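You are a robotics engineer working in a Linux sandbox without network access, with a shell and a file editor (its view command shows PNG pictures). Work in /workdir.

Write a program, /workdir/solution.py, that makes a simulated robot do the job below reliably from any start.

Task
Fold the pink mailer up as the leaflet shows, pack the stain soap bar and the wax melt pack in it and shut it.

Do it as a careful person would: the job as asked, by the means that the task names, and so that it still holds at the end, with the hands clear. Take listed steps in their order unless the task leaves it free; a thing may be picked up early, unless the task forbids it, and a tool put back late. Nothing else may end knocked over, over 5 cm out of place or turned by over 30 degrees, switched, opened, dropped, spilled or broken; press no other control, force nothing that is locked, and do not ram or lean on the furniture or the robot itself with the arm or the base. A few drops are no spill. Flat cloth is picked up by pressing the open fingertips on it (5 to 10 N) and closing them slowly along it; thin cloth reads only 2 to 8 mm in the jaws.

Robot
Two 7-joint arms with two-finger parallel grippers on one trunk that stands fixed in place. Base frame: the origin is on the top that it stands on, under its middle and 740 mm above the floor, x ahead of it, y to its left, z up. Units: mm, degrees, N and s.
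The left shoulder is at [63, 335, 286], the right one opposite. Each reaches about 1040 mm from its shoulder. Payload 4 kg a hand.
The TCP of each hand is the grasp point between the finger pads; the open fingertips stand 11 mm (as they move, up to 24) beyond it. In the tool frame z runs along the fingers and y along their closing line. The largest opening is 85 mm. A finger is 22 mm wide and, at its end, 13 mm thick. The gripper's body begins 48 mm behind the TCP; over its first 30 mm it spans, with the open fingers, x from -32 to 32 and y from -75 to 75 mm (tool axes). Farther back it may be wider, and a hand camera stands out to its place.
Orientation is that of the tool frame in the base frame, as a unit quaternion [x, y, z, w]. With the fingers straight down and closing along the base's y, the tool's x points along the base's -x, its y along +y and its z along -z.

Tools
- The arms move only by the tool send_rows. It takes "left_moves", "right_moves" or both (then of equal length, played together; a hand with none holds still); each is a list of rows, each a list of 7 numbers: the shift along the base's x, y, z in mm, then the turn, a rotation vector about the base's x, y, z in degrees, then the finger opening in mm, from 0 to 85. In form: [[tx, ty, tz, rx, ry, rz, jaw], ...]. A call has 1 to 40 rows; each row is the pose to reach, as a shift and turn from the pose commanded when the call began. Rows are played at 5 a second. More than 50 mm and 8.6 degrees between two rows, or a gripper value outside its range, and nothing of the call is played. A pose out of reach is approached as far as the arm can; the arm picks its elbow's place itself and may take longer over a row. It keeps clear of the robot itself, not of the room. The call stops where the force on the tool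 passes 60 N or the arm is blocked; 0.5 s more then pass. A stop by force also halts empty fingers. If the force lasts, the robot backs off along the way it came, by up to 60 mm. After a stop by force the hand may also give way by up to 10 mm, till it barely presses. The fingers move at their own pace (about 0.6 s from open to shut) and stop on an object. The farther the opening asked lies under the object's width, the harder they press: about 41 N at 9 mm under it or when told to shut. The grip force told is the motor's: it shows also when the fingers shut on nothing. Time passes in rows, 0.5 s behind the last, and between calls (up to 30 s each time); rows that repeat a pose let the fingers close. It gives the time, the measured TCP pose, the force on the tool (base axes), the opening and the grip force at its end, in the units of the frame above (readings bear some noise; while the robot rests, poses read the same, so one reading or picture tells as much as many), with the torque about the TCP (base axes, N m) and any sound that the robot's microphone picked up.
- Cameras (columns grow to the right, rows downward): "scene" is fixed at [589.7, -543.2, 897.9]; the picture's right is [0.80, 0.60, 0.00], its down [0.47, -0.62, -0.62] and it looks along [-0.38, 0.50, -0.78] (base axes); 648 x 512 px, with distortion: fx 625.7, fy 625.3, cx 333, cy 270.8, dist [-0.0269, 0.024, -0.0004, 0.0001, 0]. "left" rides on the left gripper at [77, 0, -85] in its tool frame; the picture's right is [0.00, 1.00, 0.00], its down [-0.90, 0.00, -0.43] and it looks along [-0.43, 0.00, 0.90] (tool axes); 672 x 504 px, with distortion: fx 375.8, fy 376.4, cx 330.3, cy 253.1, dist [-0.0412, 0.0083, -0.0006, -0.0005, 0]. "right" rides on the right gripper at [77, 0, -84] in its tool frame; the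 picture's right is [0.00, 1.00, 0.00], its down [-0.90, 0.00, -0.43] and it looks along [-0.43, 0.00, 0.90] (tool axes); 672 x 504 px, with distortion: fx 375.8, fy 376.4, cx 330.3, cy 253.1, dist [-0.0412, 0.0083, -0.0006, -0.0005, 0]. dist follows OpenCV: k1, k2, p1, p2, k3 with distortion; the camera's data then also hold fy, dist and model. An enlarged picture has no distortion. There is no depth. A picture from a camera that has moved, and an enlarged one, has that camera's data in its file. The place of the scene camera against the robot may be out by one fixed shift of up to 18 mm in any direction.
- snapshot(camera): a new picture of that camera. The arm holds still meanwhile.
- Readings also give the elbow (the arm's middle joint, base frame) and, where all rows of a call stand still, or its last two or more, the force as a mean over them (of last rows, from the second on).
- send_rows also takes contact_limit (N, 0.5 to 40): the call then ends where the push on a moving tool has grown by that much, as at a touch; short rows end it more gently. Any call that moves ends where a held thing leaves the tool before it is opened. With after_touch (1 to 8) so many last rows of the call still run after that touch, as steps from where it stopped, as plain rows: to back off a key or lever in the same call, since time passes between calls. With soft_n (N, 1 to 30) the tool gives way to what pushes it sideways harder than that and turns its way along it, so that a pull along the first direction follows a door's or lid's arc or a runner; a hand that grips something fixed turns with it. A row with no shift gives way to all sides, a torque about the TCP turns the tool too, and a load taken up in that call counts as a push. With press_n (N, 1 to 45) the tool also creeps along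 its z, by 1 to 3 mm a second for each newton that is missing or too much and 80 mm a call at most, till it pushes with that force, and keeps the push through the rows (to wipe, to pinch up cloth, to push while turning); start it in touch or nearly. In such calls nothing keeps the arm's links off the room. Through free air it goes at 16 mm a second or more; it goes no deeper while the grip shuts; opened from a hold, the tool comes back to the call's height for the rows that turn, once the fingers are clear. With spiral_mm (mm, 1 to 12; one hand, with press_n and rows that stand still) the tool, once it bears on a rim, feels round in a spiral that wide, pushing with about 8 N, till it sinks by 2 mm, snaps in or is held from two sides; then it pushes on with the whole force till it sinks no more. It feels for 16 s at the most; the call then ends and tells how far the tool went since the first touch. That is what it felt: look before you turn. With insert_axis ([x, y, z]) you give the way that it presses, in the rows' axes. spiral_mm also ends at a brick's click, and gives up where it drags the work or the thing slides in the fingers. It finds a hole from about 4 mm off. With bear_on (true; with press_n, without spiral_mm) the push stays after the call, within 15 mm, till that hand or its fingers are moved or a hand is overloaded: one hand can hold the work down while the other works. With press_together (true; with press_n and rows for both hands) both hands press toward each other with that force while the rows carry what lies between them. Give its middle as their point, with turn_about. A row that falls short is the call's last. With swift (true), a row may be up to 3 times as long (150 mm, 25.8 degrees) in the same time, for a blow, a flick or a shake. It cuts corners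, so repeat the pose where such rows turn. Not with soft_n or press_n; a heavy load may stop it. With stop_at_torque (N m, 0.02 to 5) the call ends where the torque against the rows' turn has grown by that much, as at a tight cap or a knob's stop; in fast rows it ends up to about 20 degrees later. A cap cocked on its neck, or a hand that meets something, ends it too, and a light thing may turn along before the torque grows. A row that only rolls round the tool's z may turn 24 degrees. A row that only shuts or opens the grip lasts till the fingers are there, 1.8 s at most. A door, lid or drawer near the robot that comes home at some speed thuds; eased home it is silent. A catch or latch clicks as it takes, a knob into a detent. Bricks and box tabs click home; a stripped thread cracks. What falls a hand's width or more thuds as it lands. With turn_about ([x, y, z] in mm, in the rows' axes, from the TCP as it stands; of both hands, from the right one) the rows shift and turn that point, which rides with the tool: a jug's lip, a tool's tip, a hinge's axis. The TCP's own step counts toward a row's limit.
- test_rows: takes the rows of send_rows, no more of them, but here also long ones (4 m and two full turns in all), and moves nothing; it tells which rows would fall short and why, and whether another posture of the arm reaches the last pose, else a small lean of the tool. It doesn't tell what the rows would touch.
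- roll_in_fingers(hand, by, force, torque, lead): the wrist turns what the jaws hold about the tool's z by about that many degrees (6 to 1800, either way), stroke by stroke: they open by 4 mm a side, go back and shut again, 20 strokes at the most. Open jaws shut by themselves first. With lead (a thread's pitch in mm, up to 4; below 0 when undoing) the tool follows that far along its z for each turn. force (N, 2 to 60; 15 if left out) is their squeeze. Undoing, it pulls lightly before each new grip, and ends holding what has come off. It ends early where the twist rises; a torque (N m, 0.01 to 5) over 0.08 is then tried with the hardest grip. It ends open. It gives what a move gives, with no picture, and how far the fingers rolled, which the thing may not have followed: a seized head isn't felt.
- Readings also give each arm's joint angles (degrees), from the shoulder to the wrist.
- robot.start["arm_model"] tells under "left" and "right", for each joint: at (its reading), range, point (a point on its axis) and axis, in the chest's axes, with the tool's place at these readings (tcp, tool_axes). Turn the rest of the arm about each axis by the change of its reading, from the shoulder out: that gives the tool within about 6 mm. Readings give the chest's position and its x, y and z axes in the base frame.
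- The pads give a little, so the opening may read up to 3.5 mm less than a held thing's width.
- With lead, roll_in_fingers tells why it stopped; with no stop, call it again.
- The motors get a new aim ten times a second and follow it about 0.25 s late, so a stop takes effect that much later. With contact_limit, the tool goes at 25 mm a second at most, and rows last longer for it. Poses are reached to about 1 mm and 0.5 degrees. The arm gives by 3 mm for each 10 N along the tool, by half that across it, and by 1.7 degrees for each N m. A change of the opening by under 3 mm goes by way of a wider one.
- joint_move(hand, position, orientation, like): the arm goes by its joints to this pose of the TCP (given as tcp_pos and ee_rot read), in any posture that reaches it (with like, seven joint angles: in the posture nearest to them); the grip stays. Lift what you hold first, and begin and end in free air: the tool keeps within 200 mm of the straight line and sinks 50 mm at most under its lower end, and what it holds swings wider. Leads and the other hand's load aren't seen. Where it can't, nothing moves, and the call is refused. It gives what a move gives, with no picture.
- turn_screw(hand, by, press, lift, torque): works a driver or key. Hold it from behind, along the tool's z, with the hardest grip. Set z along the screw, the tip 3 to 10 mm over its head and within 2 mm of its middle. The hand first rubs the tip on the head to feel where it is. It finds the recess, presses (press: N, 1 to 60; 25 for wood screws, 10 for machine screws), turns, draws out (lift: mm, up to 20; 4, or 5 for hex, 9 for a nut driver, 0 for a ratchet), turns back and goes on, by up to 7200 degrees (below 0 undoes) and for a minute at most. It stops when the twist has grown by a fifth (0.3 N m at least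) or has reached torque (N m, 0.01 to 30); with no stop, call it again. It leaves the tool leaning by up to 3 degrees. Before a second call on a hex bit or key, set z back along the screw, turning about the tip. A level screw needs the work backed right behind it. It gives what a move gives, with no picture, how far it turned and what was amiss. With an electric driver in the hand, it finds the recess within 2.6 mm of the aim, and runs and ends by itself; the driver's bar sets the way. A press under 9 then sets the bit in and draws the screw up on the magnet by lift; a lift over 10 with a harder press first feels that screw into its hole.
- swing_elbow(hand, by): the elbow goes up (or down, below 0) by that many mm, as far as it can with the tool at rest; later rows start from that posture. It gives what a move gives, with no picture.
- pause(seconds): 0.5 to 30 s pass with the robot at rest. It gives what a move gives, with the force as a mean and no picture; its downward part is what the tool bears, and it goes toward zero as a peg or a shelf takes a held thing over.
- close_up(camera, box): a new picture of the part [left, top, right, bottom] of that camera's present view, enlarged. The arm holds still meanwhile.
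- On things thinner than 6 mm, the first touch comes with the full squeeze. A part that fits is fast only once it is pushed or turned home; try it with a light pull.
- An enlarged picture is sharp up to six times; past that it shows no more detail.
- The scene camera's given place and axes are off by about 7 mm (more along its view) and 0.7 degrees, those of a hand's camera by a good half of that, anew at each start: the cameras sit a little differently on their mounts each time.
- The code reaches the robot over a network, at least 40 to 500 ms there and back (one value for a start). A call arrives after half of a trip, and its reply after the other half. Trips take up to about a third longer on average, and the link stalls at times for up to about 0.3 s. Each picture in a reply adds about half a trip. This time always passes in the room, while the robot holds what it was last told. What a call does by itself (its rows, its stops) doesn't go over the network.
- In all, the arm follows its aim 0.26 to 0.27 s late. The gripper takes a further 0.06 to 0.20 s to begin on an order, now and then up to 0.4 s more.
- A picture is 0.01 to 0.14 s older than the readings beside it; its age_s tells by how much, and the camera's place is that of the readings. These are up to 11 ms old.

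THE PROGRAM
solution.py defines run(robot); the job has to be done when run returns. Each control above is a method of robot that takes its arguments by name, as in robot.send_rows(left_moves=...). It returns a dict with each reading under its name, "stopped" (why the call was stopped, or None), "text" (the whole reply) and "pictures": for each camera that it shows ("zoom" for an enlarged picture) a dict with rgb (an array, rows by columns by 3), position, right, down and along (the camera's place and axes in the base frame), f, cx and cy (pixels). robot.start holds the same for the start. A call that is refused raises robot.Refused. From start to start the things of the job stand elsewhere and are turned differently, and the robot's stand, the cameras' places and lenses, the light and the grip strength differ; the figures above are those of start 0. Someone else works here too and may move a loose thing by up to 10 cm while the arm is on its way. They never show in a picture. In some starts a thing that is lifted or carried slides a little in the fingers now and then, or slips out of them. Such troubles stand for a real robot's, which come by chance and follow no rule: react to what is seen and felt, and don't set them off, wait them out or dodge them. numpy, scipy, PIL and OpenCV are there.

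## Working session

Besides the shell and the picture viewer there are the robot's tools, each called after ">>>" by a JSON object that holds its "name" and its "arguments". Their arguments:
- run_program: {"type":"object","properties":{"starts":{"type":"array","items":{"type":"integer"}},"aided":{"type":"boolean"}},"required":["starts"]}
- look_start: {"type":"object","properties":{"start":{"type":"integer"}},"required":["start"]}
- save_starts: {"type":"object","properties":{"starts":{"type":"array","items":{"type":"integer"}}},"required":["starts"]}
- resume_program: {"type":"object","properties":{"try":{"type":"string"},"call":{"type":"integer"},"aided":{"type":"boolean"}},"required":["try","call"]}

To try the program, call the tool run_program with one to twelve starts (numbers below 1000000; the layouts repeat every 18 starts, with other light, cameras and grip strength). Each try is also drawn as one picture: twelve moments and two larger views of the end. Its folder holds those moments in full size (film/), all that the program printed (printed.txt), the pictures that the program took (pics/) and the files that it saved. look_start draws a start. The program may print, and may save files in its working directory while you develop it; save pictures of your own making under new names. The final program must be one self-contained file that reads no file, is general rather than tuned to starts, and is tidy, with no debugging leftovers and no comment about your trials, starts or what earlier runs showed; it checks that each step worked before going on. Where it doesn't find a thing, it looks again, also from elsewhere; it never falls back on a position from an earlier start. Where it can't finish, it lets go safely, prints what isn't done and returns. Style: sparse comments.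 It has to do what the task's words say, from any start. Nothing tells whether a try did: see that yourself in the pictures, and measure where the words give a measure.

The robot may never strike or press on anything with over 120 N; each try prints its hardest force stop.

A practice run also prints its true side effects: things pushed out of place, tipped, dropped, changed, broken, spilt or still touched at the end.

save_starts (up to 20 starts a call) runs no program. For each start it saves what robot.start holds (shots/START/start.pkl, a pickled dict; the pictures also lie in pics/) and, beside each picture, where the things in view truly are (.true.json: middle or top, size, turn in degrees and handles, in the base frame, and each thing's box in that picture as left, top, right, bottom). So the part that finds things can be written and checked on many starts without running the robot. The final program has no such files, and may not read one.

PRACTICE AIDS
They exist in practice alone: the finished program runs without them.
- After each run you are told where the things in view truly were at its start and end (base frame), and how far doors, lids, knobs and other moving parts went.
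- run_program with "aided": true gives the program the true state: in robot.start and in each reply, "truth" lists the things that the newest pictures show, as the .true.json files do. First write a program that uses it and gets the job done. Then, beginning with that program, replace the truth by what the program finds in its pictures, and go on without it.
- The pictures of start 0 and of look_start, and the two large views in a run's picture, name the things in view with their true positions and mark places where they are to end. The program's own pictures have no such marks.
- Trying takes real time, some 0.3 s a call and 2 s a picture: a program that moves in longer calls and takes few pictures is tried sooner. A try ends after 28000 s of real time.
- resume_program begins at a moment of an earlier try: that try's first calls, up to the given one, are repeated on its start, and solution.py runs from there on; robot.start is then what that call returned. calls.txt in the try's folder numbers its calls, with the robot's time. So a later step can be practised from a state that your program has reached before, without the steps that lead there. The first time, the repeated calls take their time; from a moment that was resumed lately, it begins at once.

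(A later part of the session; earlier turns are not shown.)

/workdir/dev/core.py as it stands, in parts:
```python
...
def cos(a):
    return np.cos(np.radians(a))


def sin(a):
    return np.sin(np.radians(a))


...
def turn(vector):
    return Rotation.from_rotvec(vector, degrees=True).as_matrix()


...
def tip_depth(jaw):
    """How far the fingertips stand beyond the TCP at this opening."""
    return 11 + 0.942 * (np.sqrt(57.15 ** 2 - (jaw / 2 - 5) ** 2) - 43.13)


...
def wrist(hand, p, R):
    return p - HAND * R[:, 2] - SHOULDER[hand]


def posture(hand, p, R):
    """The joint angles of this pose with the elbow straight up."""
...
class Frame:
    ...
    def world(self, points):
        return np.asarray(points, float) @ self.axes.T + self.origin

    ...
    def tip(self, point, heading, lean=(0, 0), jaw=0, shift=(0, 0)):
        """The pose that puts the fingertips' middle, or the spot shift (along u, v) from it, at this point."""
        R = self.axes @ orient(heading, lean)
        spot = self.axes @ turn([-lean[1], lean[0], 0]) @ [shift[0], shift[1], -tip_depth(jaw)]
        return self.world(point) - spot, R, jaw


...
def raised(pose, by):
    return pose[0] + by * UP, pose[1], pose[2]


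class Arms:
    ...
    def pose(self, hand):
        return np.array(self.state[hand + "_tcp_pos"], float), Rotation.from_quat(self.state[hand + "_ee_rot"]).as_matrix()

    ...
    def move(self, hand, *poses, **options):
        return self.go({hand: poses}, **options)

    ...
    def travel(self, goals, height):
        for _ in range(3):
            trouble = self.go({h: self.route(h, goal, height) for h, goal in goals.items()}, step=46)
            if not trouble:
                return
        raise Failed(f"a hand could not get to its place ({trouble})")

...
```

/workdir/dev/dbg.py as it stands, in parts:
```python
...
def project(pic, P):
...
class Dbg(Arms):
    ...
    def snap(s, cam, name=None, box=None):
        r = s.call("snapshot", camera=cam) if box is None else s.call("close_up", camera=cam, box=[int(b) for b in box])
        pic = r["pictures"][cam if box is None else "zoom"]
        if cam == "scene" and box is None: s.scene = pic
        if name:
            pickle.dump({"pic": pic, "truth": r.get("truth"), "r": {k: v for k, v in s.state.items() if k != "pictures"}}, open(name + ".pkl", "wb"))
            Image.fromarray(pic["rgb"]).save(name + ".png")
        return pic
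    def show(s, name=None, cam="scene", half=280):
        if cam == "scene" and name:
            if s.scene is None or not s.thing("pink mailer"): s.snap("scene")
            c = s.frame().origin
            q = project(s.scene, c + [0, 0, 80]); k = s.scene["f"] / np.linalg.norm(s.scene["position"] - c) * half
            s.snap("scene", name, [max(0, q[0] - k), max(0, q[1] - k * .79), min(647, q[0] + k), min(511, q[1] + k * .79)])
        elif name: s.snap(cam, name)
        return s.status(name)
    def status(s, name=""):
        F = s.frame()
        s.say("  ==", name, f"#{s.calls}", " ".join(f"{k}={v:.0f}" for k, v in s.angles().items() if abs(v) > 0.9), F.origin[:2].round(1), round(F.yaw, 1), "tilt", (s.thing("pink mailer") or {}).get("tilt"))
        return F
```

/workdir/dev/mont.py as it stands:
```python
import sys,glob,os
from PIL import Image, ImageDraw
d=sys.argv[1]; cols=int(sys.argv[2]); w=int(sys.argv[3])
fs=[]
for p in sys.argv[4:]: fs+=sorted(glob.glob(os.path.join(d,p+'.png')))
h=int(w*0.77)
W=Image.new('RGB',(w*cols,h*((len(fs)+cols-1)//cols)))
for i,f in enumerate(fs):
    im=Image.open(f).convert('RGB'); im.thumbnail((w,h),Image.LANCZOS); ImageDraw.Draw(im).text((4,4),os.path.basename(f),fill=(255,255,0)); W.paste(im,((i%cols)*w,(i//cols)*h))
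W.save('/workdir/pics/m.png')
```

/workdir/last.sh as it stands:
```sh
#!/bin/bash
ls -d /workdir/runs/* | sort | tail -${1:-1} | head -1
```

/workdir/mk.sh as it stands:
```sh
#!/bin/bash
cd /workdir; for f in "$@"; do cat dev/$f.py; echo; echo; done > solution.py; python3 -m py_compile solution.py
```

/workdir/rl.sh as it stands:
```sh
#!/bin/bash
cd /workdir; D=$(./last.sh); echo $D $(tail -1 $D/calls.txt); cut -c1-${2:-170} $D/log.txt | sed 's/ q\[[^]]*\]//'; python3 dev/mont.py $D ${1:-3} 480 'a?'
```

```bash
cd /workdir; ./rl.sh
```

```text
/workdir/runs/022_start10 81 155.8 s close_up
  ==  #1 li=1 lt=-1 lbe=-4 lfe=-3 F=75 L=8 B=81 rfe=-3 [283.   -0.8] 90.0 tilt 0
#2 t125 r tip[-181,-1,3] e[0.0,-0.1,10.1] F[-0.3,1.0,6.6] w0.0 lbe=-4 lfe=-3 F=75 L=8 B=81 rfe=-3
    ['stopped in row 2 (right hand): the force on the tool passed its limit at 64 N (the readings are from after the stop); the commanded pose is now the measured one']
#3 t126 r tip[-181,-1,2] e[0.3,0.0,-1.0] F[-3.1,2.4,28.4] w0.0 
#4 t128 l tip[131,-95,12] e[-0.2,-2.0,0.2] F[-1.4,-0.1,0.5] w0.0 
#5 t130 l tip[134,-54,12] e[1.1,-1.5,0.3] F[3.5,-5.1,1.8] w0.0 rfe=29 F=97
#6 t132 l tip[111,-63,11] e[10.9,-1.4,-1.1] F[20.5,-6.5,3.5] w0.0 rfe=43 ro=-4 rt=2
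#7 t134 l tip[107,-66,11] e[18.6,0.2,-1.0] F[32.9,-5.5,6.4] w0.0 rfe=53 li=2 ro=-5 ri=2
#8 t135 l tip[107,-66,11] e[18.8,-1.3,-1.2] F[34.2,-7.0,4.9] w0.0 
#9 t136 l tip[107,-65,11] e[18.1,-1.1,-1.0] F[33.6,-6.3,5.0] w0.0 B=79
  == a0 #10 rfe=53 lo=1 lfe=-3 ro=-5 lbe=-4 rt=2 F=96 ri=2 rbe=-4 [262.1 -32.3] 95.1 tilt 1
#11 t138 l tip[137,-74,12] e[-0.4,1.1,-0.1] F[0.1,-0.4,-0.1] w0.0 rfe=27 ro=-0 F=79 rbe=-4
  == a1 #12 lt=1 rfe=27 lfe=-3 lbe=-4 rt=1 ri=1 F=79 rbe=-4 [253.9 -31.3] 98.0 tilt 0
#13 t142 l tip[180,-19,11] e[0.2,1.1,-0.4] F[-0.5,-0.4,0.2] w84.7 
  == a2 #14 lt=2 rt=1 ri=1 rfe=27 lfe=-3 lbe=-4 rbe=-4 [254.  -31.3] 98.0 tilt 0
#15 t144 l tip[167,-34,12] e[-0.1,1.0,-0.0] F[0.4,0.4,0.0] w40.5 
#16 t146 l tip[156,-29,12] e[0.1,0.3,-0.5] F[0.0,-0.2,0.1] w0.0 rfe=43
  == a3 #17 lt=2 rfe=43 rt=1 ri=1 lfe=-3 lbe=-4 rbe=-4 [254. -31.] 98.0 tilt 0
#18 t149 l tip[122,-27,12] e[-0.1,-0.2,0.0] F[1.5,0.1,1.4] w0.0 rfe=124 F=76
#19 t150 l tip[106,-20,12] e[0.2,0.2,0.1] F[1.0,-1.4,1.3] w0.0 rfe=129 F=73
#20 t151 l tip[97,-13,11] e[0.2,-0.6,-0.6] F[-0.2,-0.2,0.8] w0.0 rfe=131
#21 t152 l tip[93,-7,12] e[0.3,0.1,-0.4] F[0.9,-0.4,1.0] w0.0 rfe=122 F=68
  == a4 #22 lt=2 rfe=122 lfe=-3 rt=1 lbe=-4 rbe=-4 F=68 ri=1 B=79 [254. -31.] 98.0 tilt 0
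#23 t154 l tip[139,-7,11] e[0.4,0.9,-0.5] F[-0.6,1.1,-0.3] w0.0 rfe=70
#24 t156 l tip[139,-7,113] e[0.4,0.4,0.6] F[-0.2,0.7,0.1] w0.0 
  == a5 #25 lt=2 lfe=-3 lbe=-4 rfe=70 rbe=-4 rt=1 ri=1 [263.7 -27. ] 95.1 tilt 0
```

View /workdir/pics/m.png

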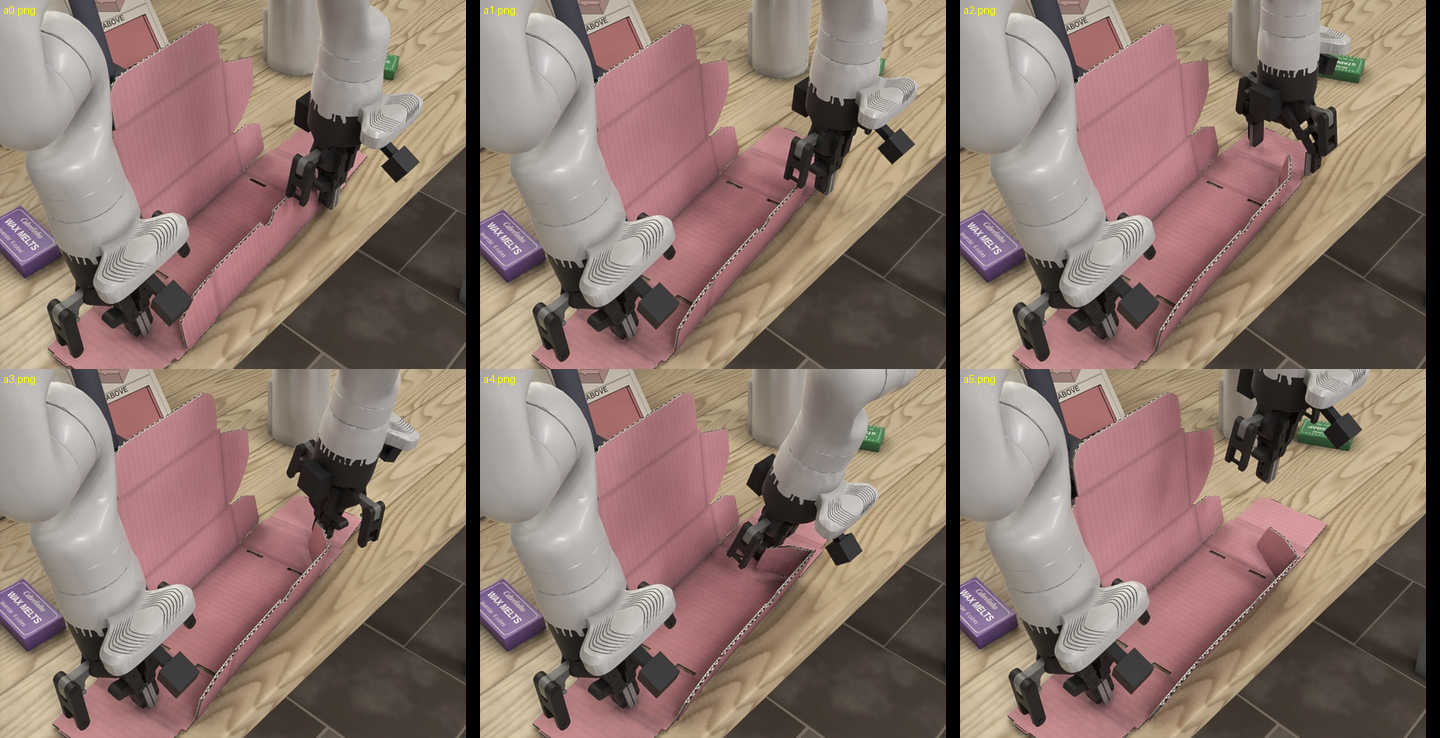

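```bash
cd /workdir
cat > dev/e15.py <<'E'
def run(robot):
    g = Dbg(robot); g.snap("scene")
    F = g.status()
    h, s = "left", 1
    def front(a, r=43):
        e = a + 18; L = np.interp(e, [0, 40, 90, 130], [20, 18, 12, 0])
        return F.tip([s * (94.6 + r * cos(a)), -62 + r * sin(a), 11], -90 + np.clip(e, 0, 90), (L * sin(e), -L * cos(e)))
    g.travel({h: front(-32, 50)}, 110)
    for seg in ([-15, 0, 20], [40, 60], [80, 100], [115], [125], [135]):
        g.move(h, *[front(a) for a in seg], step=12)
    g.show("a0")
    g.move(h, front(110), front(80), front(55))
    g.show("a1")
    g.travel({h: F.tip([150, 34, 11], 0, (0, 4), 85)}, 110)
    g.show("a2")
    def back(a, head, lean, jaw=0, r=43):
        return F.tip([s * (94.6 + r * cos(a)), 62 - r * sin(a), 11], head, lean, jaw)
    g.move(h, F.tip([148, 18, 11], 0, (0, 6), 80))
    g.move(h, F.tip([143, 12, 11], 0, (4, 6), 55))
    g.move(h, F.tip([132, 18, 11], 0, (8, 4), 15))
    g.move(h, back(55, 0, (10, 0)), rest=1)
    g.show("a3")
    g.move(h, back(70, -5, (10, -4)), back(90, -30, (8, -12)), step=12)
    g.move(h, back(115, -70, (4, -20)), step=12)
    g.move(h, back(125, -90, (0, -22)), step=12)
    g.move(h, back(135, -90, (0, -22)), step=12)
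    g.show("a4")
    g.move(h, back(110, -90, (0, -22)), back(80, -90, (0, -15)), back(58, -90, (0, -10)))
    g.move(h, raised(g.aim[h], 100))
    g.show("a5")
E
./mk.sh core dbg ops e15
```

```text
(no output)
```

>>> {"name": "resume_program", "arguments": {"try": "021_start10", "call": 56, "aided": true}}

```text
start 10: the program ran to its end; ended at 158 s after 26 calls; force stops 0; side effects: gift box left inner is still touched; picture: runs/023_start10/film.png
truly, at the start (base frame, mm): pink mailer middle [214.0, 93.0, 2.0], turned 112.0 degrees; stain soap bar middle [166.0, 394.0, 10.0], turned -157.0 degrees; pink mailer inside top [210.0, 92.0, 3.0], turned 112.0 degrees; wax melt pack middle [89.0, -202.0, 10.0], turned -3.0 degrees; pink mailer left front ear middle [343.0, 15.0, 2.0], turned to -0.0 degrees (shut 90.0, open 0.0); pink mailer front wall middle [298.0, 128.0, 2.0], turned to 0.0 degrees (shut 90.0, open 0.0); pink mailer left outer wall middle [264.0, -27.0, 2.0], turned to -0.0 degrees (shut 90.0, open 0.0); pink mailer left wall top middle [277.0, -59.0, 2.0], turned to 0.0 degrees (shut 90.0, open 0.0); pink mailer left inner wall middle [290.0, -91.0, 2.0], turned to 0.0 degrees (shut 90.0, open 0.0); pink mailer left back ear middle [178.0, -53.0, 2.0], turned to 0.0 degrees (shut 90.0, open 0.0); pink mailer right front ear middle [250.0, 239.0, 2.0], turned to -0.0 degrees (shut 90.0, open 0.0); pink mailer back wall middle [130.0, 59.0, 2.0], turned to -0.0 degrees (shut 90.0, open 0.0); pink mailer right outer wall middle [165.0, 213.0, 2.0], turned to -0.0 degrees (shut 90.0, open 0.0); pink mailer right wall top middle [151.0, 246.0, 2.0], turned to 0.0 degrees (shut 90.0, open 0.0); pink mailer left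 lid wing middle [90.0, -77.0, 2.0], turned to 0.0 degrees (shut 90.0, open 0.0)
truly, at the end (base frame, mm): pink mailer middle [285.0, -1.0, 2.0], turned 89.0 degrees; stain soap bar middle [166.0, 394.0, 10.0], turned -157.0 degrees; pink mailer inside top [281.0, -1.0, 3.0], turned 89.0 degrees; wax melt pack middle [89.0, -202.0, 10.0], turned -3.0 degrees; pink mailer left inner wall middle [283.0, -200.0, 1.0], turned to 1.3 degrees (shut 90.0, open 0.0); pink mailer left wall top middle [283.0, -166.0, 1.0], turned to -0.8 degrees (shut 90.0, open 0.0); pink mailer left outer wall middle [284.0, -131.0, 2.0], turned to -0.5 degrees (shut 90.0, open 0.0); pink mailer left front ear middle [359.0, -122.0, 28.0], turned to -3.1 degrees (shut 90.0, open 0.0); pink mailer left back ear middle [197.0, -121.0, 15.0], turned to -2.4 degrees (shut 90.0, open 0.0); pink mailer right front ear middle [337.0, 96.0, 41.0], turned to 85.4 degrees (shut 90.0, open 0.0); pink mailer right back ear middle [200.0, 121.0, 14.0], turned to -2.1 degrees (shut 90.0, open 0.0); pink mailer right outer wall middle [286.0, 129.0, 2.0], turned to 0.1 degrees (shut 90.0, open 0.0); pink mailer right wall top middle [286.0, 164.0, 2.0], turned to 0.6 degrees (shut 90.0, open 0.0); pink mailer right lid wing middle [123.0, 111.0, 63.0], turned to 0.4 degrees (shut 90.0, open 0.0); pink mailer right inner wall middle [287.0, 198.0, 2.0], turned to 0.0 degrees (shut 90.0, open 0.0); pink mailer back wall middle [198.0, 0.0, 16.0], turned to 26.9 degrees (shut 90.0, open 0.0)
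truly, parts that move: pink mailer left front ear turns from 90 (shut) to 0 (open) degrees: -0 at the start, -3.1 to -0 on the way, -3.1 at the end; pink mailer front wall turns from 90 (shut) to 0 (open) degrees: 0 at the start, 0 to 81.3 on the way, 60.4 at the end; pink mailer left outer wall turns from 90 (shut) to 0 (open) degrees: -0 at the start, -0.8 to -0 on the way, -0.5 at the end; pink mailer left wall top turns from 90 (shut) to 0 (open) degrees: 0 at the start, -1.2 to 0 on the way, -0.8 at the end; pink mailer left inner wall turns from 90 (shut) to 0 (open) degrees: 0 at the start, 0 to 1.4 on the way, 1.3 at the end; pink mailer left back ear turns from 90 (shut) to 0 (open) degrees: 0 at the start, -4.5 to 0 on the way, -2.4 at the end; pink mailer right front ear turns from 90 (shut) to 0 (open) degrees: -0 at the start, -3.1 to 159.1 on the way, 85.4 at the end; pink mailer back wall turns from 90 (shut) to 0 (open) degrees: -0 at the start, -0 to 81 on the way, 26.9 at the end
```

```bash
cd /workdir; ./rl.sh
```

```text
/workdir/runs/023_start10 82 157.9 s close_up
  ==  #1 li=1 lt=-1 lbe=-4 lfe=-3 F=75 L=8 B=81 rfe=-3 [283.  -1.] 90.0 tilt 0
#2 t126 l tip[138,-88,10] e[0.9,0.1,-1.5] F[0.4,0.1,0.2] w0.0 rfe=-3 lbe=-4 lfe=-3 F=75 rbe=-4
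#3 t128 l tip[135,-48,10] e[0.3,-0.9,-0.8] F[1.5,-1.5,0.9] w0.0 rfe=34 F=81
#4 t130 l tip[116,-24,10] e[-0.3,0.7,-0.8] F[-0.3,-0.0,-0.2] w0.0 rfe=77
#5 t132 l tip[87,-19,11] e[-0.2,1.0,-0.5] F[2.2,-0.3,1.4] w0.0 rfe=124 F=76 B=81
#6 t133 l tip[76,-22,10] e[-0.0,0.9,-1.2] F[0.7,1.4,0.8] w0.0 rfe=144 F=67
#7 t134 l tip[70,-26,10] e[0.6,0.9,-0.8] F[0.6,-1.3,0.6] w0.0 rfe=151 F=64
#8 t135 l tip[64,-31,11] e[0.2,0.5,-0.4] F[-0.2,0.8,0.4] w0.0 rfe=159 F=60
  == a0 #9 li=1 lt=-1 rfe=159 F=60 lbe=-4 lfe=-3 rbe=-4 B=81 [283.   -0.8] 90.0 tilt 0
#10 t137 l tip[118,-27,11] e[-0.9,-0.4,-0.5] F[0.0,-0.6,1.2] w0.0 rfe=86
  == a1 #11 li=1 lt=-1 rfe=86 lbe=-4 rbe=-4 lfe=-3 F=60 [283.   -0.7] 90.0 tilt 0
#12 t141 l tip[150,38,11] e[0.2,1.5,0.3] F[-2.5,1.3,8.0] w85.1 lbe=-2 B=14
  == a2 #13 li=1 rbe=-3 lfe=-3 rfe=86 lbe=-2 B=14 [285.   -0.6] 89.7 tilt 0
#14 t143 l tip[148,24,11] e[1.1,1.7,-1.0] F[-0.2,0.8,4.4] w81.3 rbe=-1 B=19
#15 t145 l tip[142,17,10] e[-0.1,1.2,-0.8] F[-0.2,-0.6,0.0] w55.3 B=27
#16 t146 l tip[131,22,10] e[-0.3,0.1,-0.9] F[-0.4,-0.0,0.2] w15.2 
#17 t147 l tip[119,31,11] e[0.2,0.4,-0.4] F[-0.3,-0.2,0.6] w0.0 
  == a3 #18 li=1 rbe=-2 rfe=85 lfe=-3 lbe=-2 B=27 [285.   -0.7] 89.2 tilt 0
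#19 t150 l tip[94,23,10] e[0.2,0.7,-1.4] F[0.3,0.5,0.4] w0.0 
#20 t152 l tip[76,26,10] e[0.0,-0.0,-0.8] F[-0.1,-0.3,-0.3] w0.0 
#21 t153 l tip[69,31,10] e[0.3,0.8,-0.8] F[0.1,-0.4,-0.7] w0.0 
#22 t154 l tip[64,35,10] e[0.2,0.7,-0.7] F[-0.5,-0.6,1.1] w0.0 
  == a4 #23 li=1 rfe=85 rbe=-2 B=27 lfe=-3 lbe=-2 F=60 [285.   -0.6] 89.2 tilt 0
#24 t156 l tip[117,28,11] e[0.1,-0.8,-0.3] F[0.0,0.0,-0.2] w0.0 
#25 t158 l tip[117,30,111] e[0.8,0.6,-0.1] F[-0.3,0.1,0.3] w0.0 
  == a5 #26 li=1 lfe=-3 lbe=-2 rfe=85 rbe=-2 B=27 [285.   -0.7] 89.2 tilt 0
```

View /workdir/pics/m.png

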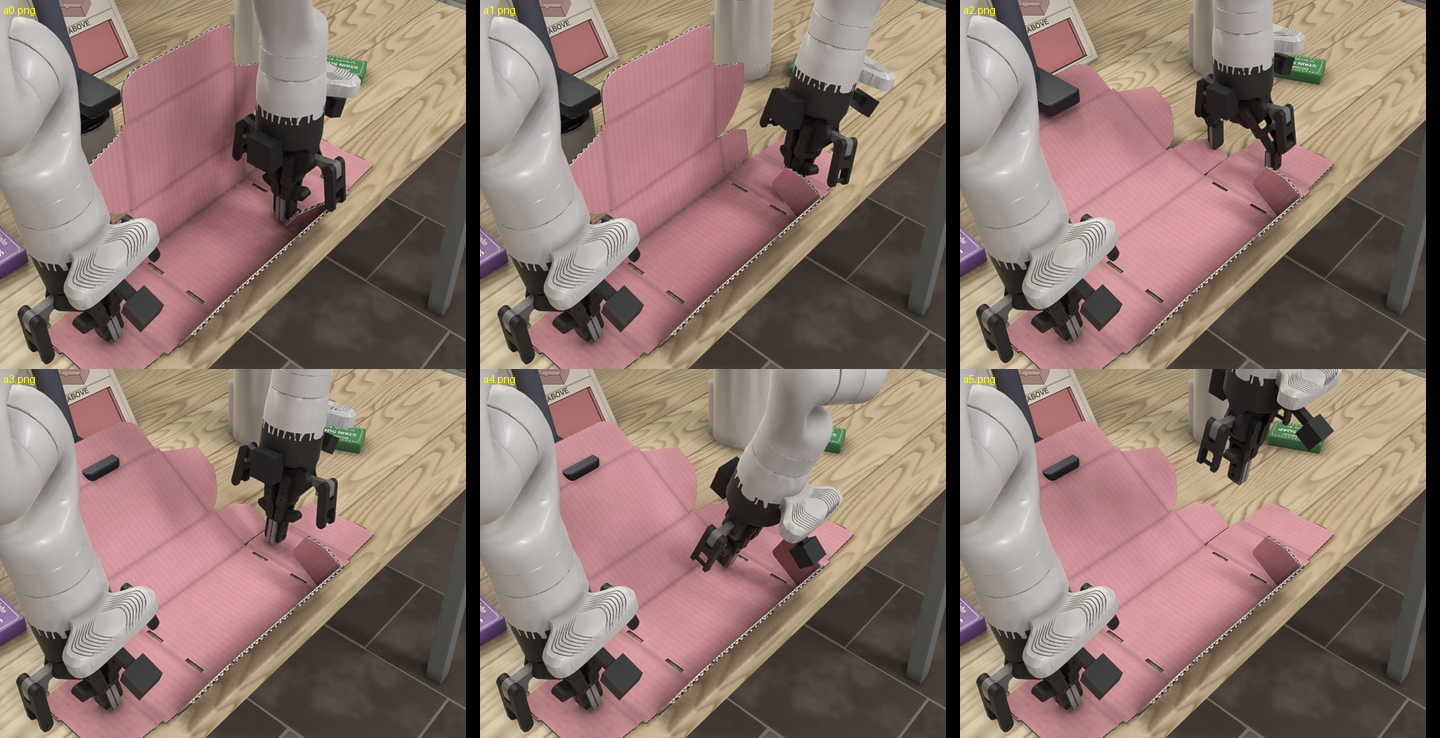

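```bash
cd /workdir
cat > dev/e15.py <<'E'
def run(robot):
    g = Dbg(robot); g.snap("scene")
    F = g.status()
    h, s = "left", 1
    g.travel({h: F.tip([185, 0, 60], 0, (0, 4), 85)}, 110)
    g.move(h, F.tip([185, 36, 11], 0, (0, 4), 85), F.tip([149, 36, 11], 0, (0, 4), 85))
    g.show("a0")
    def back(a, head, lean, jaw=0, r=43):
        return F.tip([s * (94.6 + r * cos(a)), 62 - r * sin(a), 11], head, lean, jaw)
    g.move(h, F.tip([148, 18, 11], 0, (0, 6), 80))
    g.move(h, F.tip([143, 12, 11], 0, (4, 6), 55))
    g.move(h, F.tip([132, 18, 11], 0, (8, 4), 15))
    g.move(h, back(55, 0, (10, 0)), rest=1)
    g.show("a1")
    g.move(h, back(70, -5, (10, -4)), back(90, -30, (8, -12)), step=12)
    g.move(h, back(105, -60, (4, -18)), step=12)
    g.move(h, back(115, -75, (0, -22)), step=12)
    g.show("a2")
    g.move(h, back(80, -75, (0, -15)), back(58, -75, (0, -10)))
    g.move(h, F.tip([170, 0, 30], -90))
    g.show("a3")
    def front(a, r=43):
        e = a + 18; L = np.interp(e, [0, 40, 90, 130], [20, 18, 12, 0])
        return F.tip([s * (94.6 + r * cos(a)), -62 + r * sin(a), 11], -90 + np.clip(e, 0, 90), (L * sin(e), -L * cos(e)))
    g.move(h, F.tip([180, -90, 20], -90, (0, -15)), front(-32, 50))
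    for seg in ([-15, 0, 20], [40, 60], [80, 100], [115]):
        g.move(h, *[front(a) for a in seg], step=12)
    g.show("a4")
    g.move(h, front(110), front(80), front(55))
    Q = lambda v, z: F.tip([40, v, z], -90, (0, 0), 0, (0, 11))
    g.travel({h: Q(-95, 45)}, 90)
    g.move(h, Q(-62, 45), step=12)
    g.move(h, Q(-57, 45), step=12)
    g.move(h, Q(-95, 45), step=12)
    g.show("a5")
E
./mk.sh core dbg ops e15
```

```text
(no output)
```

>>> {"name": "resume_program", "arguments": {"try": "021_start10", "call": 56, "aided": true}}

```text
start 10: the program ran to its end; ended at 164 s after 28 calls; force stops 0; side effects: gift box front is still touched; gift box left inner is still touched; picture: runs/024_start10/film.png
truly, at the start (base frame, mm): pink mailer middle [214.0, 93.0, 2.0], turned 112.0 degrees; stain soap bar middle [166.0, 394.0, 10.0], turned -157.0 degrees; pink mailer inside top [210.0, 92.0, 3.0], turned 112.0 degrees; wax melt pack middle [89.0, -202.0, 10.0], turned -3.0 degrees; pink mailer left front ear middle [343.0, 15.0, 2.0], turned to -0.0 degrees (shut 90.0, open 0.0); pink mailer front wall middle [298.0, 128.0, 2.0], turned to 0.0 degrees (shut 90.0, open 0.0); pink mailer left outer wall middle [264.0, -27.0, 2.0], turned to -0.0 degrees (shut 90.0, open 0.0); pink mailer left wall top middle [277.0, -59.0, 2.0], turned to 0.0 degrees (shut 90.0, open 0.0); pink mailer left inner wall middle [290.0, -91.0, 2.0], turned to 0.0 degrees (shut 90.0, open 0.0); pink mailer left back ear middle [178.0, -53.0, 2.0], turned to 0.0 degrees (shut 90.0, open 0.0); pink mailer right front ear middle [250.0, 239.0, 2.0], turned to -0.0 degrees (shut 90.0, open 0.0); pink mailer back wall middle [130.0, 59.0, 2.0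], turned to -0.0 degrees (shut 90.0, open 0.0); pink mailer right outer wall middle [165.0, 213.0, 2.0], turned to -0.0 degrees (shut 90.0, open 0.0); pink mailer right wall top middle [151.0, 246.0, 2.0], turned to 0.0 degrees (shut 90.0, open 0.0); pink mailer left lid wing middle [90.0, -77.0, 2.0], turned to 0.0 degrees (shut 90.0, open 0.0)
truly, at the end (base frame, mm): pink mailer middle [289.0, 0.0, 2.0], turned 88.0 degrees; pink mailer inside top [285.0, 0.0, 4.0], turned 88.0 degrees; wax melt pack middle [89.0, -202.0, 10.0], turned -3.0 degrees; pink mailer left inner wall middle [284.0, -199.0, 1.0], turned to 1.5 degrees (shut 90.0, open 0.0); pink mailer left wall top middle [285.0, -165.0, 1.0], turned to 0.3 degrees (shut 90.0, open 0.0); pink mailer left outer wall middle [286.0, -130.0, 2.0], turned to -2.3 degrees (shut 90.0, open 0.0); pink mailer front wall middle [371.0, -2.0, 24.0], turned to 42.9 degrees (shut 90.0, open 0.0); pink mailer right front ear middle [356.0, 102.0, 40.0], turned to 72.0 degrees (shut 90.0, open 0.0); pink mailer left back ear middle [219.0, -119.0, 33.0], turned to -4.5 degrees (shut 90.0, open 0.0); pink mailer left front ear middle [368.0, -123.0, 23.0], turned to -3.1 degrees (shut 90.0, open 0.0); pink mailer left lid wing middle [210.0, -107.0, 123.0], turned to 0.5 degrees (shut 90.0, open 0.0); pink mailer right outer wall middle [293.0, 130.0, 2.0], turned to 0.7 degrees (shut 90.0, open 0.0); pink mailer right back ear middle [242.0, 119.0, 34.0], turned to 33.3 degrees (shut 90.0, open 0.0); pink mailer right wall top middle [294.0, 165.0, 2.0], turned to 0.9 degrees (shut 90.0, open 0.0); pink mailer back wall middle [224.0, 2.0, 34.0], turned to 79.3 degrees (shut 90.0, open 0.0); pink mailer lid middle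 [213.0, 3.0, 122.0], turned to 5.3 degrees (shut 90.0, open 0.0)
truly, parts that move: pink mailer left front ear turns from 90 (shut) to 0 (open) degrees: -0 at the start, -3.1 to -0 on the way, -3.1 at the end; pink mailer front wall turns from 90 (shut) to 0 (open) degrees: 0 at the start, 0 to 82.6 on the way, 42.9 at the end; pink mailer left outer wall turns from 90 (shut) to 0 (open) degrees: -0 at the start, -10.2 to -0 on the way, -2.3 at the end; pink mailer left wall top turns from 90 (shut) to 0 (open) degrees: 0 at the start, -1.3 to 3.7 on the way, 0.3 at the end; pink mailer left inner wall turns from 90 (shut) to 0 (open) degrees: 0 at the start, 0 to 4.1 on the way, 1.5 at the end; pink mailer left back ear turns from 90 (shut) to 0 (open) degrees: 0 at the start, -4.5 to 0 on the way, -4.5 at the end; pink mailer right front ear turns from 90 (shut) to 0 (open) degrees: -0 at the start, -3.8 to 137.1 on the way, 72 at the end; pink mailer back wall turns from 90 (shut) to 0 (open) degrees: -0 at the start, -0 to 89.9 on the way, 79.3 at the end
```

```bash
cd /workdir; ./rl.sh
```

```text
/workdir/runs/024_start10 84 163.5 s close_up
  ==  #1 li=1 lt=-1 lbe=-4 lfe=-3 F=75 L=8 B=81 rfe=-3 [283.  -1.] 90.0 tilt 0
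#2 t127 l tip[186,0,58] e[1.2,0.2,-2.0] F[0.4,0.2,0.2] w84.7 lbe=-4 lfe=-3 rbe=-4 rfe=-3
#3 t128 l tip[184,15,40] e[35.8,-21.3,28.8] F[0.9,-0.5,-0.7] w84.7 
    ['left hand out of reach, approached as far as the arm can: row 2 (row 2: joint 4 at its end (1 is at the shoulder); short by 17.0 mm and 0.0 degrees)']
  == a0 #4 li=1 lt=-1 rbe=-4 lbe=-4 lfe=-3 rfe=-3 [283.   -0.7] 90.0 tilt 0
#5 t130 l tip[157,24,12] e[8.8,5.5,0.1] F[17.4,5.2,6.9] w82.4 li=2 rbe=-14
#6 t132 l tip[144,15,11] e[0.1,0.0,0.1] F[2.6,1.3,1.5] w56.1 lt=2 rbe=-3 lo=-5 B=71
#7 t133 l tip[134,21,12] e[-0.1,-0.2,1.3] F[2.8,0.6,3.2] w15.0 li=4 lt=4 rbe=21 ro=3 lo=-10 rw=-3 B=77
#8 t134 l tip[124,26,13] e[3.2,-2.3,2.2] F[9.8,-2.3,3.9] w0.0 rbe=28 li=1 lt=-1 ro=1 lo=-0 rw=-5 B=80
  == a1 #9 rbe=28 li=1 lt=-1 rt=1 lbe=-4 lfe=-3 rfe=-4 rw=-5 B=80 [284.2  -2.3] 90.0 tilt 0
#10 t137 l tip[97,15,12] e[-0.3,-0.7,1.2] F[1.4,1.2,0.4] w0.0 rbe=64 rw=-1 B=87
#11 t139 l tip[85,16,12] e[-0.8,-1.1,0.9] F[0.4,-0.1,0.7] w0.0 rbe=76 B=90 F=75
#12 t140 l tip[78,20,12] e[-0.8,-0.6,0.8] F[0.7,0.5,-0.4] w0.0 rbe=86 lo=-2
  == a2 #13 li=1 rbe=86 lo=-2 lbe=-4 rfe=-4 B=90 rt=1 lfe=-3 rw=-1 F=75 [281.8  -3. ] 90.8 tilt 0
#14 t142 l tip[114,23,13] e[-4.2,-1.6,1.8] F[-7.9,1.0,0.0] w0.0 rbe=40 lt=0 rw=-4
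#15 t143 l tip[168,12,31] e[-1.0,0.3,1.2] F[-0.3,-0.0,0.2] w0.0 lo=-5 rbe=33 rw=-1
  == a3 #16 li=2 lt=2 lo=-5 ro=1 rbe=33 lfe=-3 lbe=-4 rfe=-4 [289.   0.] 88.1 tilt 1
#17 t146 l tip[138,-78,11] e[-0.0,0.4,0.3] F[0.0,-0.1,-0.5] w0.0 rfe=1 lo=-3
#18 t148 l tip[135,-38,12] e[-0.7,-0.9,0.7] F[0.2,-0.9,0.7] w0.0 rfe=46 F=83
#19 t150 l tip[115,-16,12] e[-0.5,-0.8,0.8] F[0.8,0.1,0.1] w0.0 rfe=81
#20 t152 l tip[86,-11,12] e[-0.2,-0.8,0.6] F[0.6,0.5,1.3] w0.0 rfe=120 F=79 B=79
#21 t153 l tip[76,-16,12] e[0.1,-1.4,0.9] F[1.7,0.4,0.0] w0.0 rfe=137 F=70
  == a4 #22 li=2 rfe=137 lo=-3 rbe=33 F=70 lbe=-4 lfe=-3 B=79 [2.89e+02 2.00e-01] 88.1 tilt 1
#23 t156 l tip[119,-17,11] e[-0.0,-0.5,0.4] F[0.0,0.0,-0.4] w0.0 rfe=78 F=68
#24 t159 l tip[41,-101,46] e[-1.1,-1.9,1.4] F[-0.6,-1.6,3.2] w0.0 lo=-0 F=44 rfe=72
#25 t161 l tip[41,-67,46] e[-0.1,-0.9,0.9] F[-0.7,-0.4,0.6] w0.0 F=58 lo=-2
#26 t162 l tip[40,-62,46] e[-0.8,-1.1,0.7] F[-0.6,-0.5,0.2] w0.0 L=5
#27 t163 l tip[42,-100,46] e[-0.2,-1.3,0.9] F[-0.7,-0.4,1.2] w0.0 F=43
  == a5 #28 li=2 lo=-2 F=43 rfe=72 lbe=-4 lfe=-3 rbe=33 B=79 [2.89e+02 2.00e-01] 88.1 tilt 1
```

View /workdir/pics/m.png

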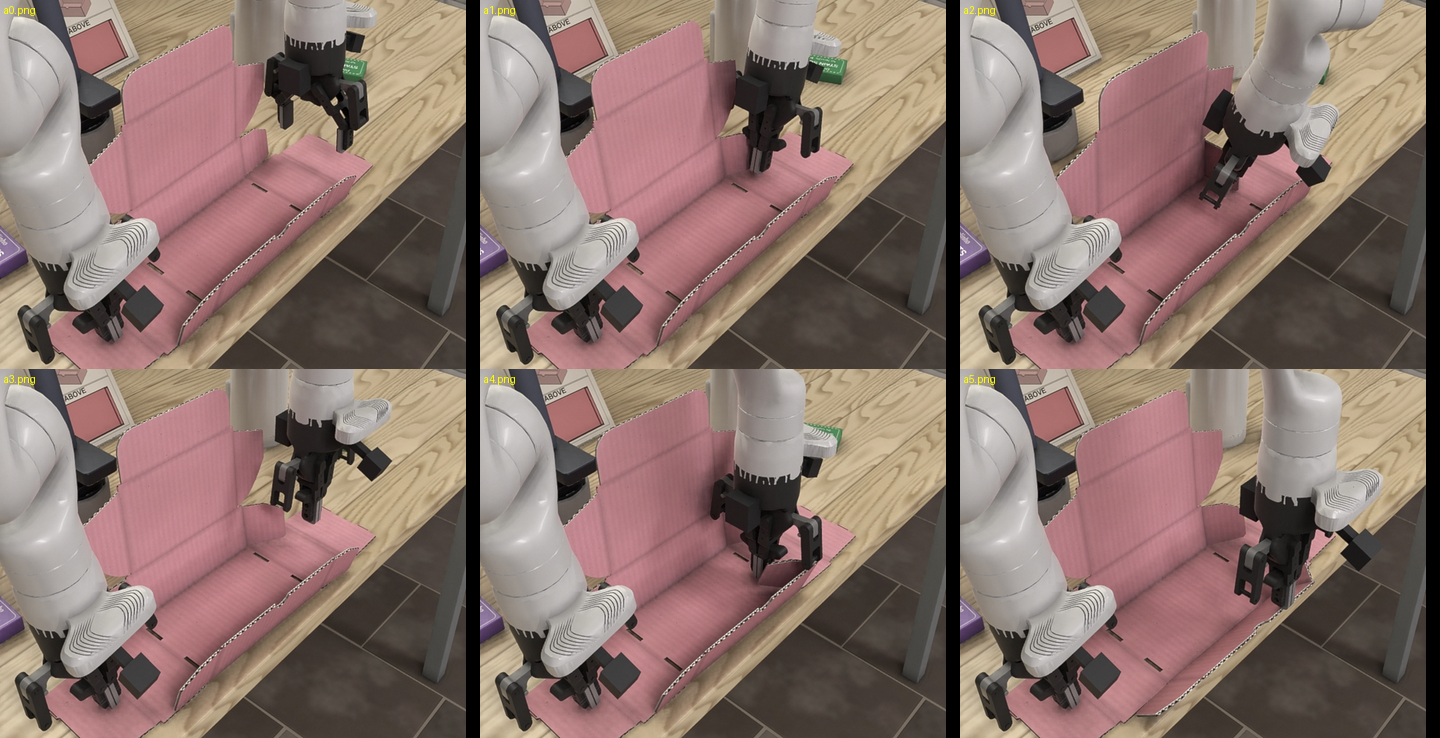

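```bash
cd /workdir; cat > dev/model.py <<'E'
"""Offline model: hand boxes vs card panels."""
import numpy as np
exec(open('/workdir/dev/core.py').read())
def mirror(P): return [(-u, v) for u, v in P]
def flipv(P): return [(u, -v) for u, v in P]
EAR = [(94.6, 62), (149, 62), (149, 102), (125, 116), (94.6, 117.5)]
WING = [(87.5, 124), (110, 135), (125, 151), (140, 170), (140, 211), (87.5, 229)]
PAN = {"floor": (None, None, None, [(-98, -59), (98, -59), (98, 59), (-98, 59)]),
       "F": ("floor", (0, -59), (-1, 0), [(-94.6, -59), (94.6, -59), (94.6, -121), (-94.6, -121)]),
       "B": ("floor", (0, 59), (1, 0), [(-94.6, 59), (94.6, 59), (94.6, 121), (-94.6, 121)]),
       "L": ("B", (0, 121), (1, 0), [(-87.5, 121), (87.5, 121), (87.5, 236), (-87.5, 236)]),
       "T": ("L", (0, 236), (1, 0), [(-82, 236), (82, 236), (82, 275), (76, 288), (64, 293), (-64, 293), (-76, 288), (-82, 275)])}
for n, s in (("r", 1), ("l", -1)):
    m = (lambda P: P) if s > 0 else mirror
    PAN[n + "fe"] = ("F", (94.6 * s, 0), (0, -s), m(flipv(EAR)))
    PAN[n + "be"] = ("B", (94.6 * s, 0), (0, -s), m(EAR))
    PAN[n + "w"] = ("L", (87.5 * s, 0), (0, -s), m(WING))
    PAN[n + "o"] = ("floor", (98 * s, 0), (0, -s), m([(98, -60), (161, -60), (161, 60), (98, 60)]))
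    PAN[n + "t"] = (n + "o", (161 * s, 0), (0, -s), m([(161, -58), (168, -58), (168, 58), (161, 58)]))
    PAN[n + "i"] = (n + "t", (168 * s, 0), (0, -s), m([(168, -56), (228, -53), (228, 53), (168, 56)]))
def transforms(ang):
    T = {}
    for n, (par, p, ax, _) in PAN.items():
        if par is None: T[n] = (np.eye(3), np.array([0, 0, 1.5])); continue
        R0, t0 = T[par]; R = turn(np.array([*ax, 0.0]) * ang.get(n, 0)); p = np.array([*p, 0.0])
        T[n] = (R0 @ R, R0 @ (p - R @ p) + t0)
    return T
def corners(ang):
    T = transforms(ang)
    return {n: np.c_[np.array(PAN[n][3], float), np.zeros(len(PAN[n][3]))] @ T[n][0].T + T[n][1] for n in PAN}
def poly_dist(Q, P):
    P = np.array(P, float); A, B = P, np.roll(P, -1, 0); E = B - A
    D = Q[:, None, :2] - A; t = np.clip((D * E).sum(-1) / (E * E).sum(-1), 0, 1)
    d = np.linalg.norm(D - t[..., None] * E, axis=-1).min(1)
    cr = E[:, 0] * D[..., 1] - E[:, 1] * D[..., 0]
    d[(cr >= 0).all(1) | (cr <= 0).all(1)] = 0
    return np.hypot(d, Q[:, 2]) - 1.5
def hand_boxes(j):
    d = tip_depth(j); B = {}
    for s, n in ((1, "+"), (-1, "-")):
        B["pad" + n] = ((-11, 11), (s * j / 2, s * (j / 2 + 13)), (d - 37, d))
        B["link" + n] = ((-13.5, 13.5), (s * j / 2, s * (j / 2 + 30)), (d - 57, d - 37))
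        B["inner" + n] = ((-19.5, 19.5), (s * max(0, j / 2 - 12), s * (j / 2 + 14)), (d - 62, d - 42))
        B["knuckle" + n] = ((-15, 15), (s * 52, s * 75), (-93, -36))
    B["body"] = ((-32, 32), (-45, 45), (-125, -48))
    B["plug"] = ((-65, -32), (-22, 22), (-121, -76))
    B["cube"] = ((58, 102), (-18, 18), (-118, -66))
    B["white"] = ((40, 100), (-45, 45), (-152, -125))
    return B
_c = {}
def hand_points(j, step=5):
    key = (round(j), step)
    if key not in _c:
        P, N = [], []
        for n, b in hand_boxes(j).items():
            st = step if n[:3] in ("pad", "lin") else step * 1.6
            ax = [np.linspace(lo, hi, int(abs(hi - lo) / st) + 2) for lo, hi in b]
            I = np.stack(np.meshgrid(*[np.arange(len(a)) for a in ax], indexing="ij"), -1).reshape(-1, 3)
            I = I[((I == 0) | (I == [len(a) - 1 for a in ax])).any(1)]
            P.append(np.stack([ax[k][I[:, k]] for k in range(3)], 1)); N += [n] * len(I)
        a, z = np.meshgrid(np.arange(0, 360, 12), np.arange(-330, -110, 10))
        P.append(np.c_[46 * cos(a.ravel()), 46 * sin(a.ravel()), z.ravel()]); N += ["wrist"] * a.size
        _c[key] = np.vstack(P), np.array(N)
    return _c[key]
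def clear(pose, ang, only=None, skip=()):
    """pose in the box frame -> {panel: (distance, hand part, point)}"""
    p, R, j = pose; P, N = hand_points(j); W = P @ R.T + p; out = {}
    for n, (Rn, tn) in transforms(ang).items():
        if n in skip or only and n not in only: continue
        d = poly_dist((W - tn) @ Rn, PAN[n][3]); k = d.argmin(); out[n] = (d[k], N[k], W[k])
    k = W[:, 2].argmin(); out["table"] = (W[k, 2], N[k], W[k])
    return out
def reach(hand, F, pose):
    p, R = F.world(pose[0]), F.axes @ pose[1]
    return np.linalg.norm(wrist(hand, p, R)), posture(hand, p, R)
def report(hand, F, pose, ang, lim=12):
    c = clear(pose, ang); d, q = reach(hand, F, pose)
    return f"d{d:.0f} q{q[4:].round().astype(int).tolist()} " + " ".join(f"{n}:{v[0]:.0f}{v[1]}@z{v[2][2]:.0f}" for n, v in c.items() if v[0] < lim and n not in ("floor", "ro", "rt", "ri", "lo", "lt", "li") or v[0] < 2)
E
cat > /tmp/ov.py <<'E'
import sys,pickle,cv2
exec(open('/workdir/dev/model.py').read()); exec(open('/workdir/dev/dbg.py').read())
ims=[]
for f in sys.argv[1:]:
    d=pickle.load(open(f,'rb')); pic=d['pic']; r=d['r']; k=2
    im=cv2.resize(pic['rgb'],None,fx=k,fy=k,interpolation=cv2.INTER_CUBIC)
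    p=np.array(r['left_tcp_pos']); R=Rotation.from_quat(r['left_ee_rot']).as_matrix()
    for n,b in hand_boxes(min(85,r['left_grip_width'])).items():
        C=np.array([[x,y,z] for x in b[0] for y in b[1] for z in b[2]])@R.T+p
        q=(project(pic,C)*k).astype(int)
        for i in range(8):
            for m in (1,2,4):
                if not i&m: cv2.line(im,tuple(map(int,q[i])),tuple(map(int,q[i|m])),(0,255,255),1)
    c=(project(pic,p+[0,0,70])*k).astype(int); x0,y0=max(0,c[0]-330),max(0,c[1]-330)
    o=np.zeros((660,660,3),np.uint8); cr=im[y0:y0+660,x0:x0+660]; o[:cr.shape[0],:cr.shape[1]]=(255*(cr/255.)**0.6); ims.append(o)
Image.fromarray(np.hstack(ims)).save('/workdir/pics/m.png')
E
python3 /tmp/ov.py runs/021_start10/a4.pkl runs/023_start10/a2.pkl runs/023_start10/a3.pkl
```

```text
(no output)
```

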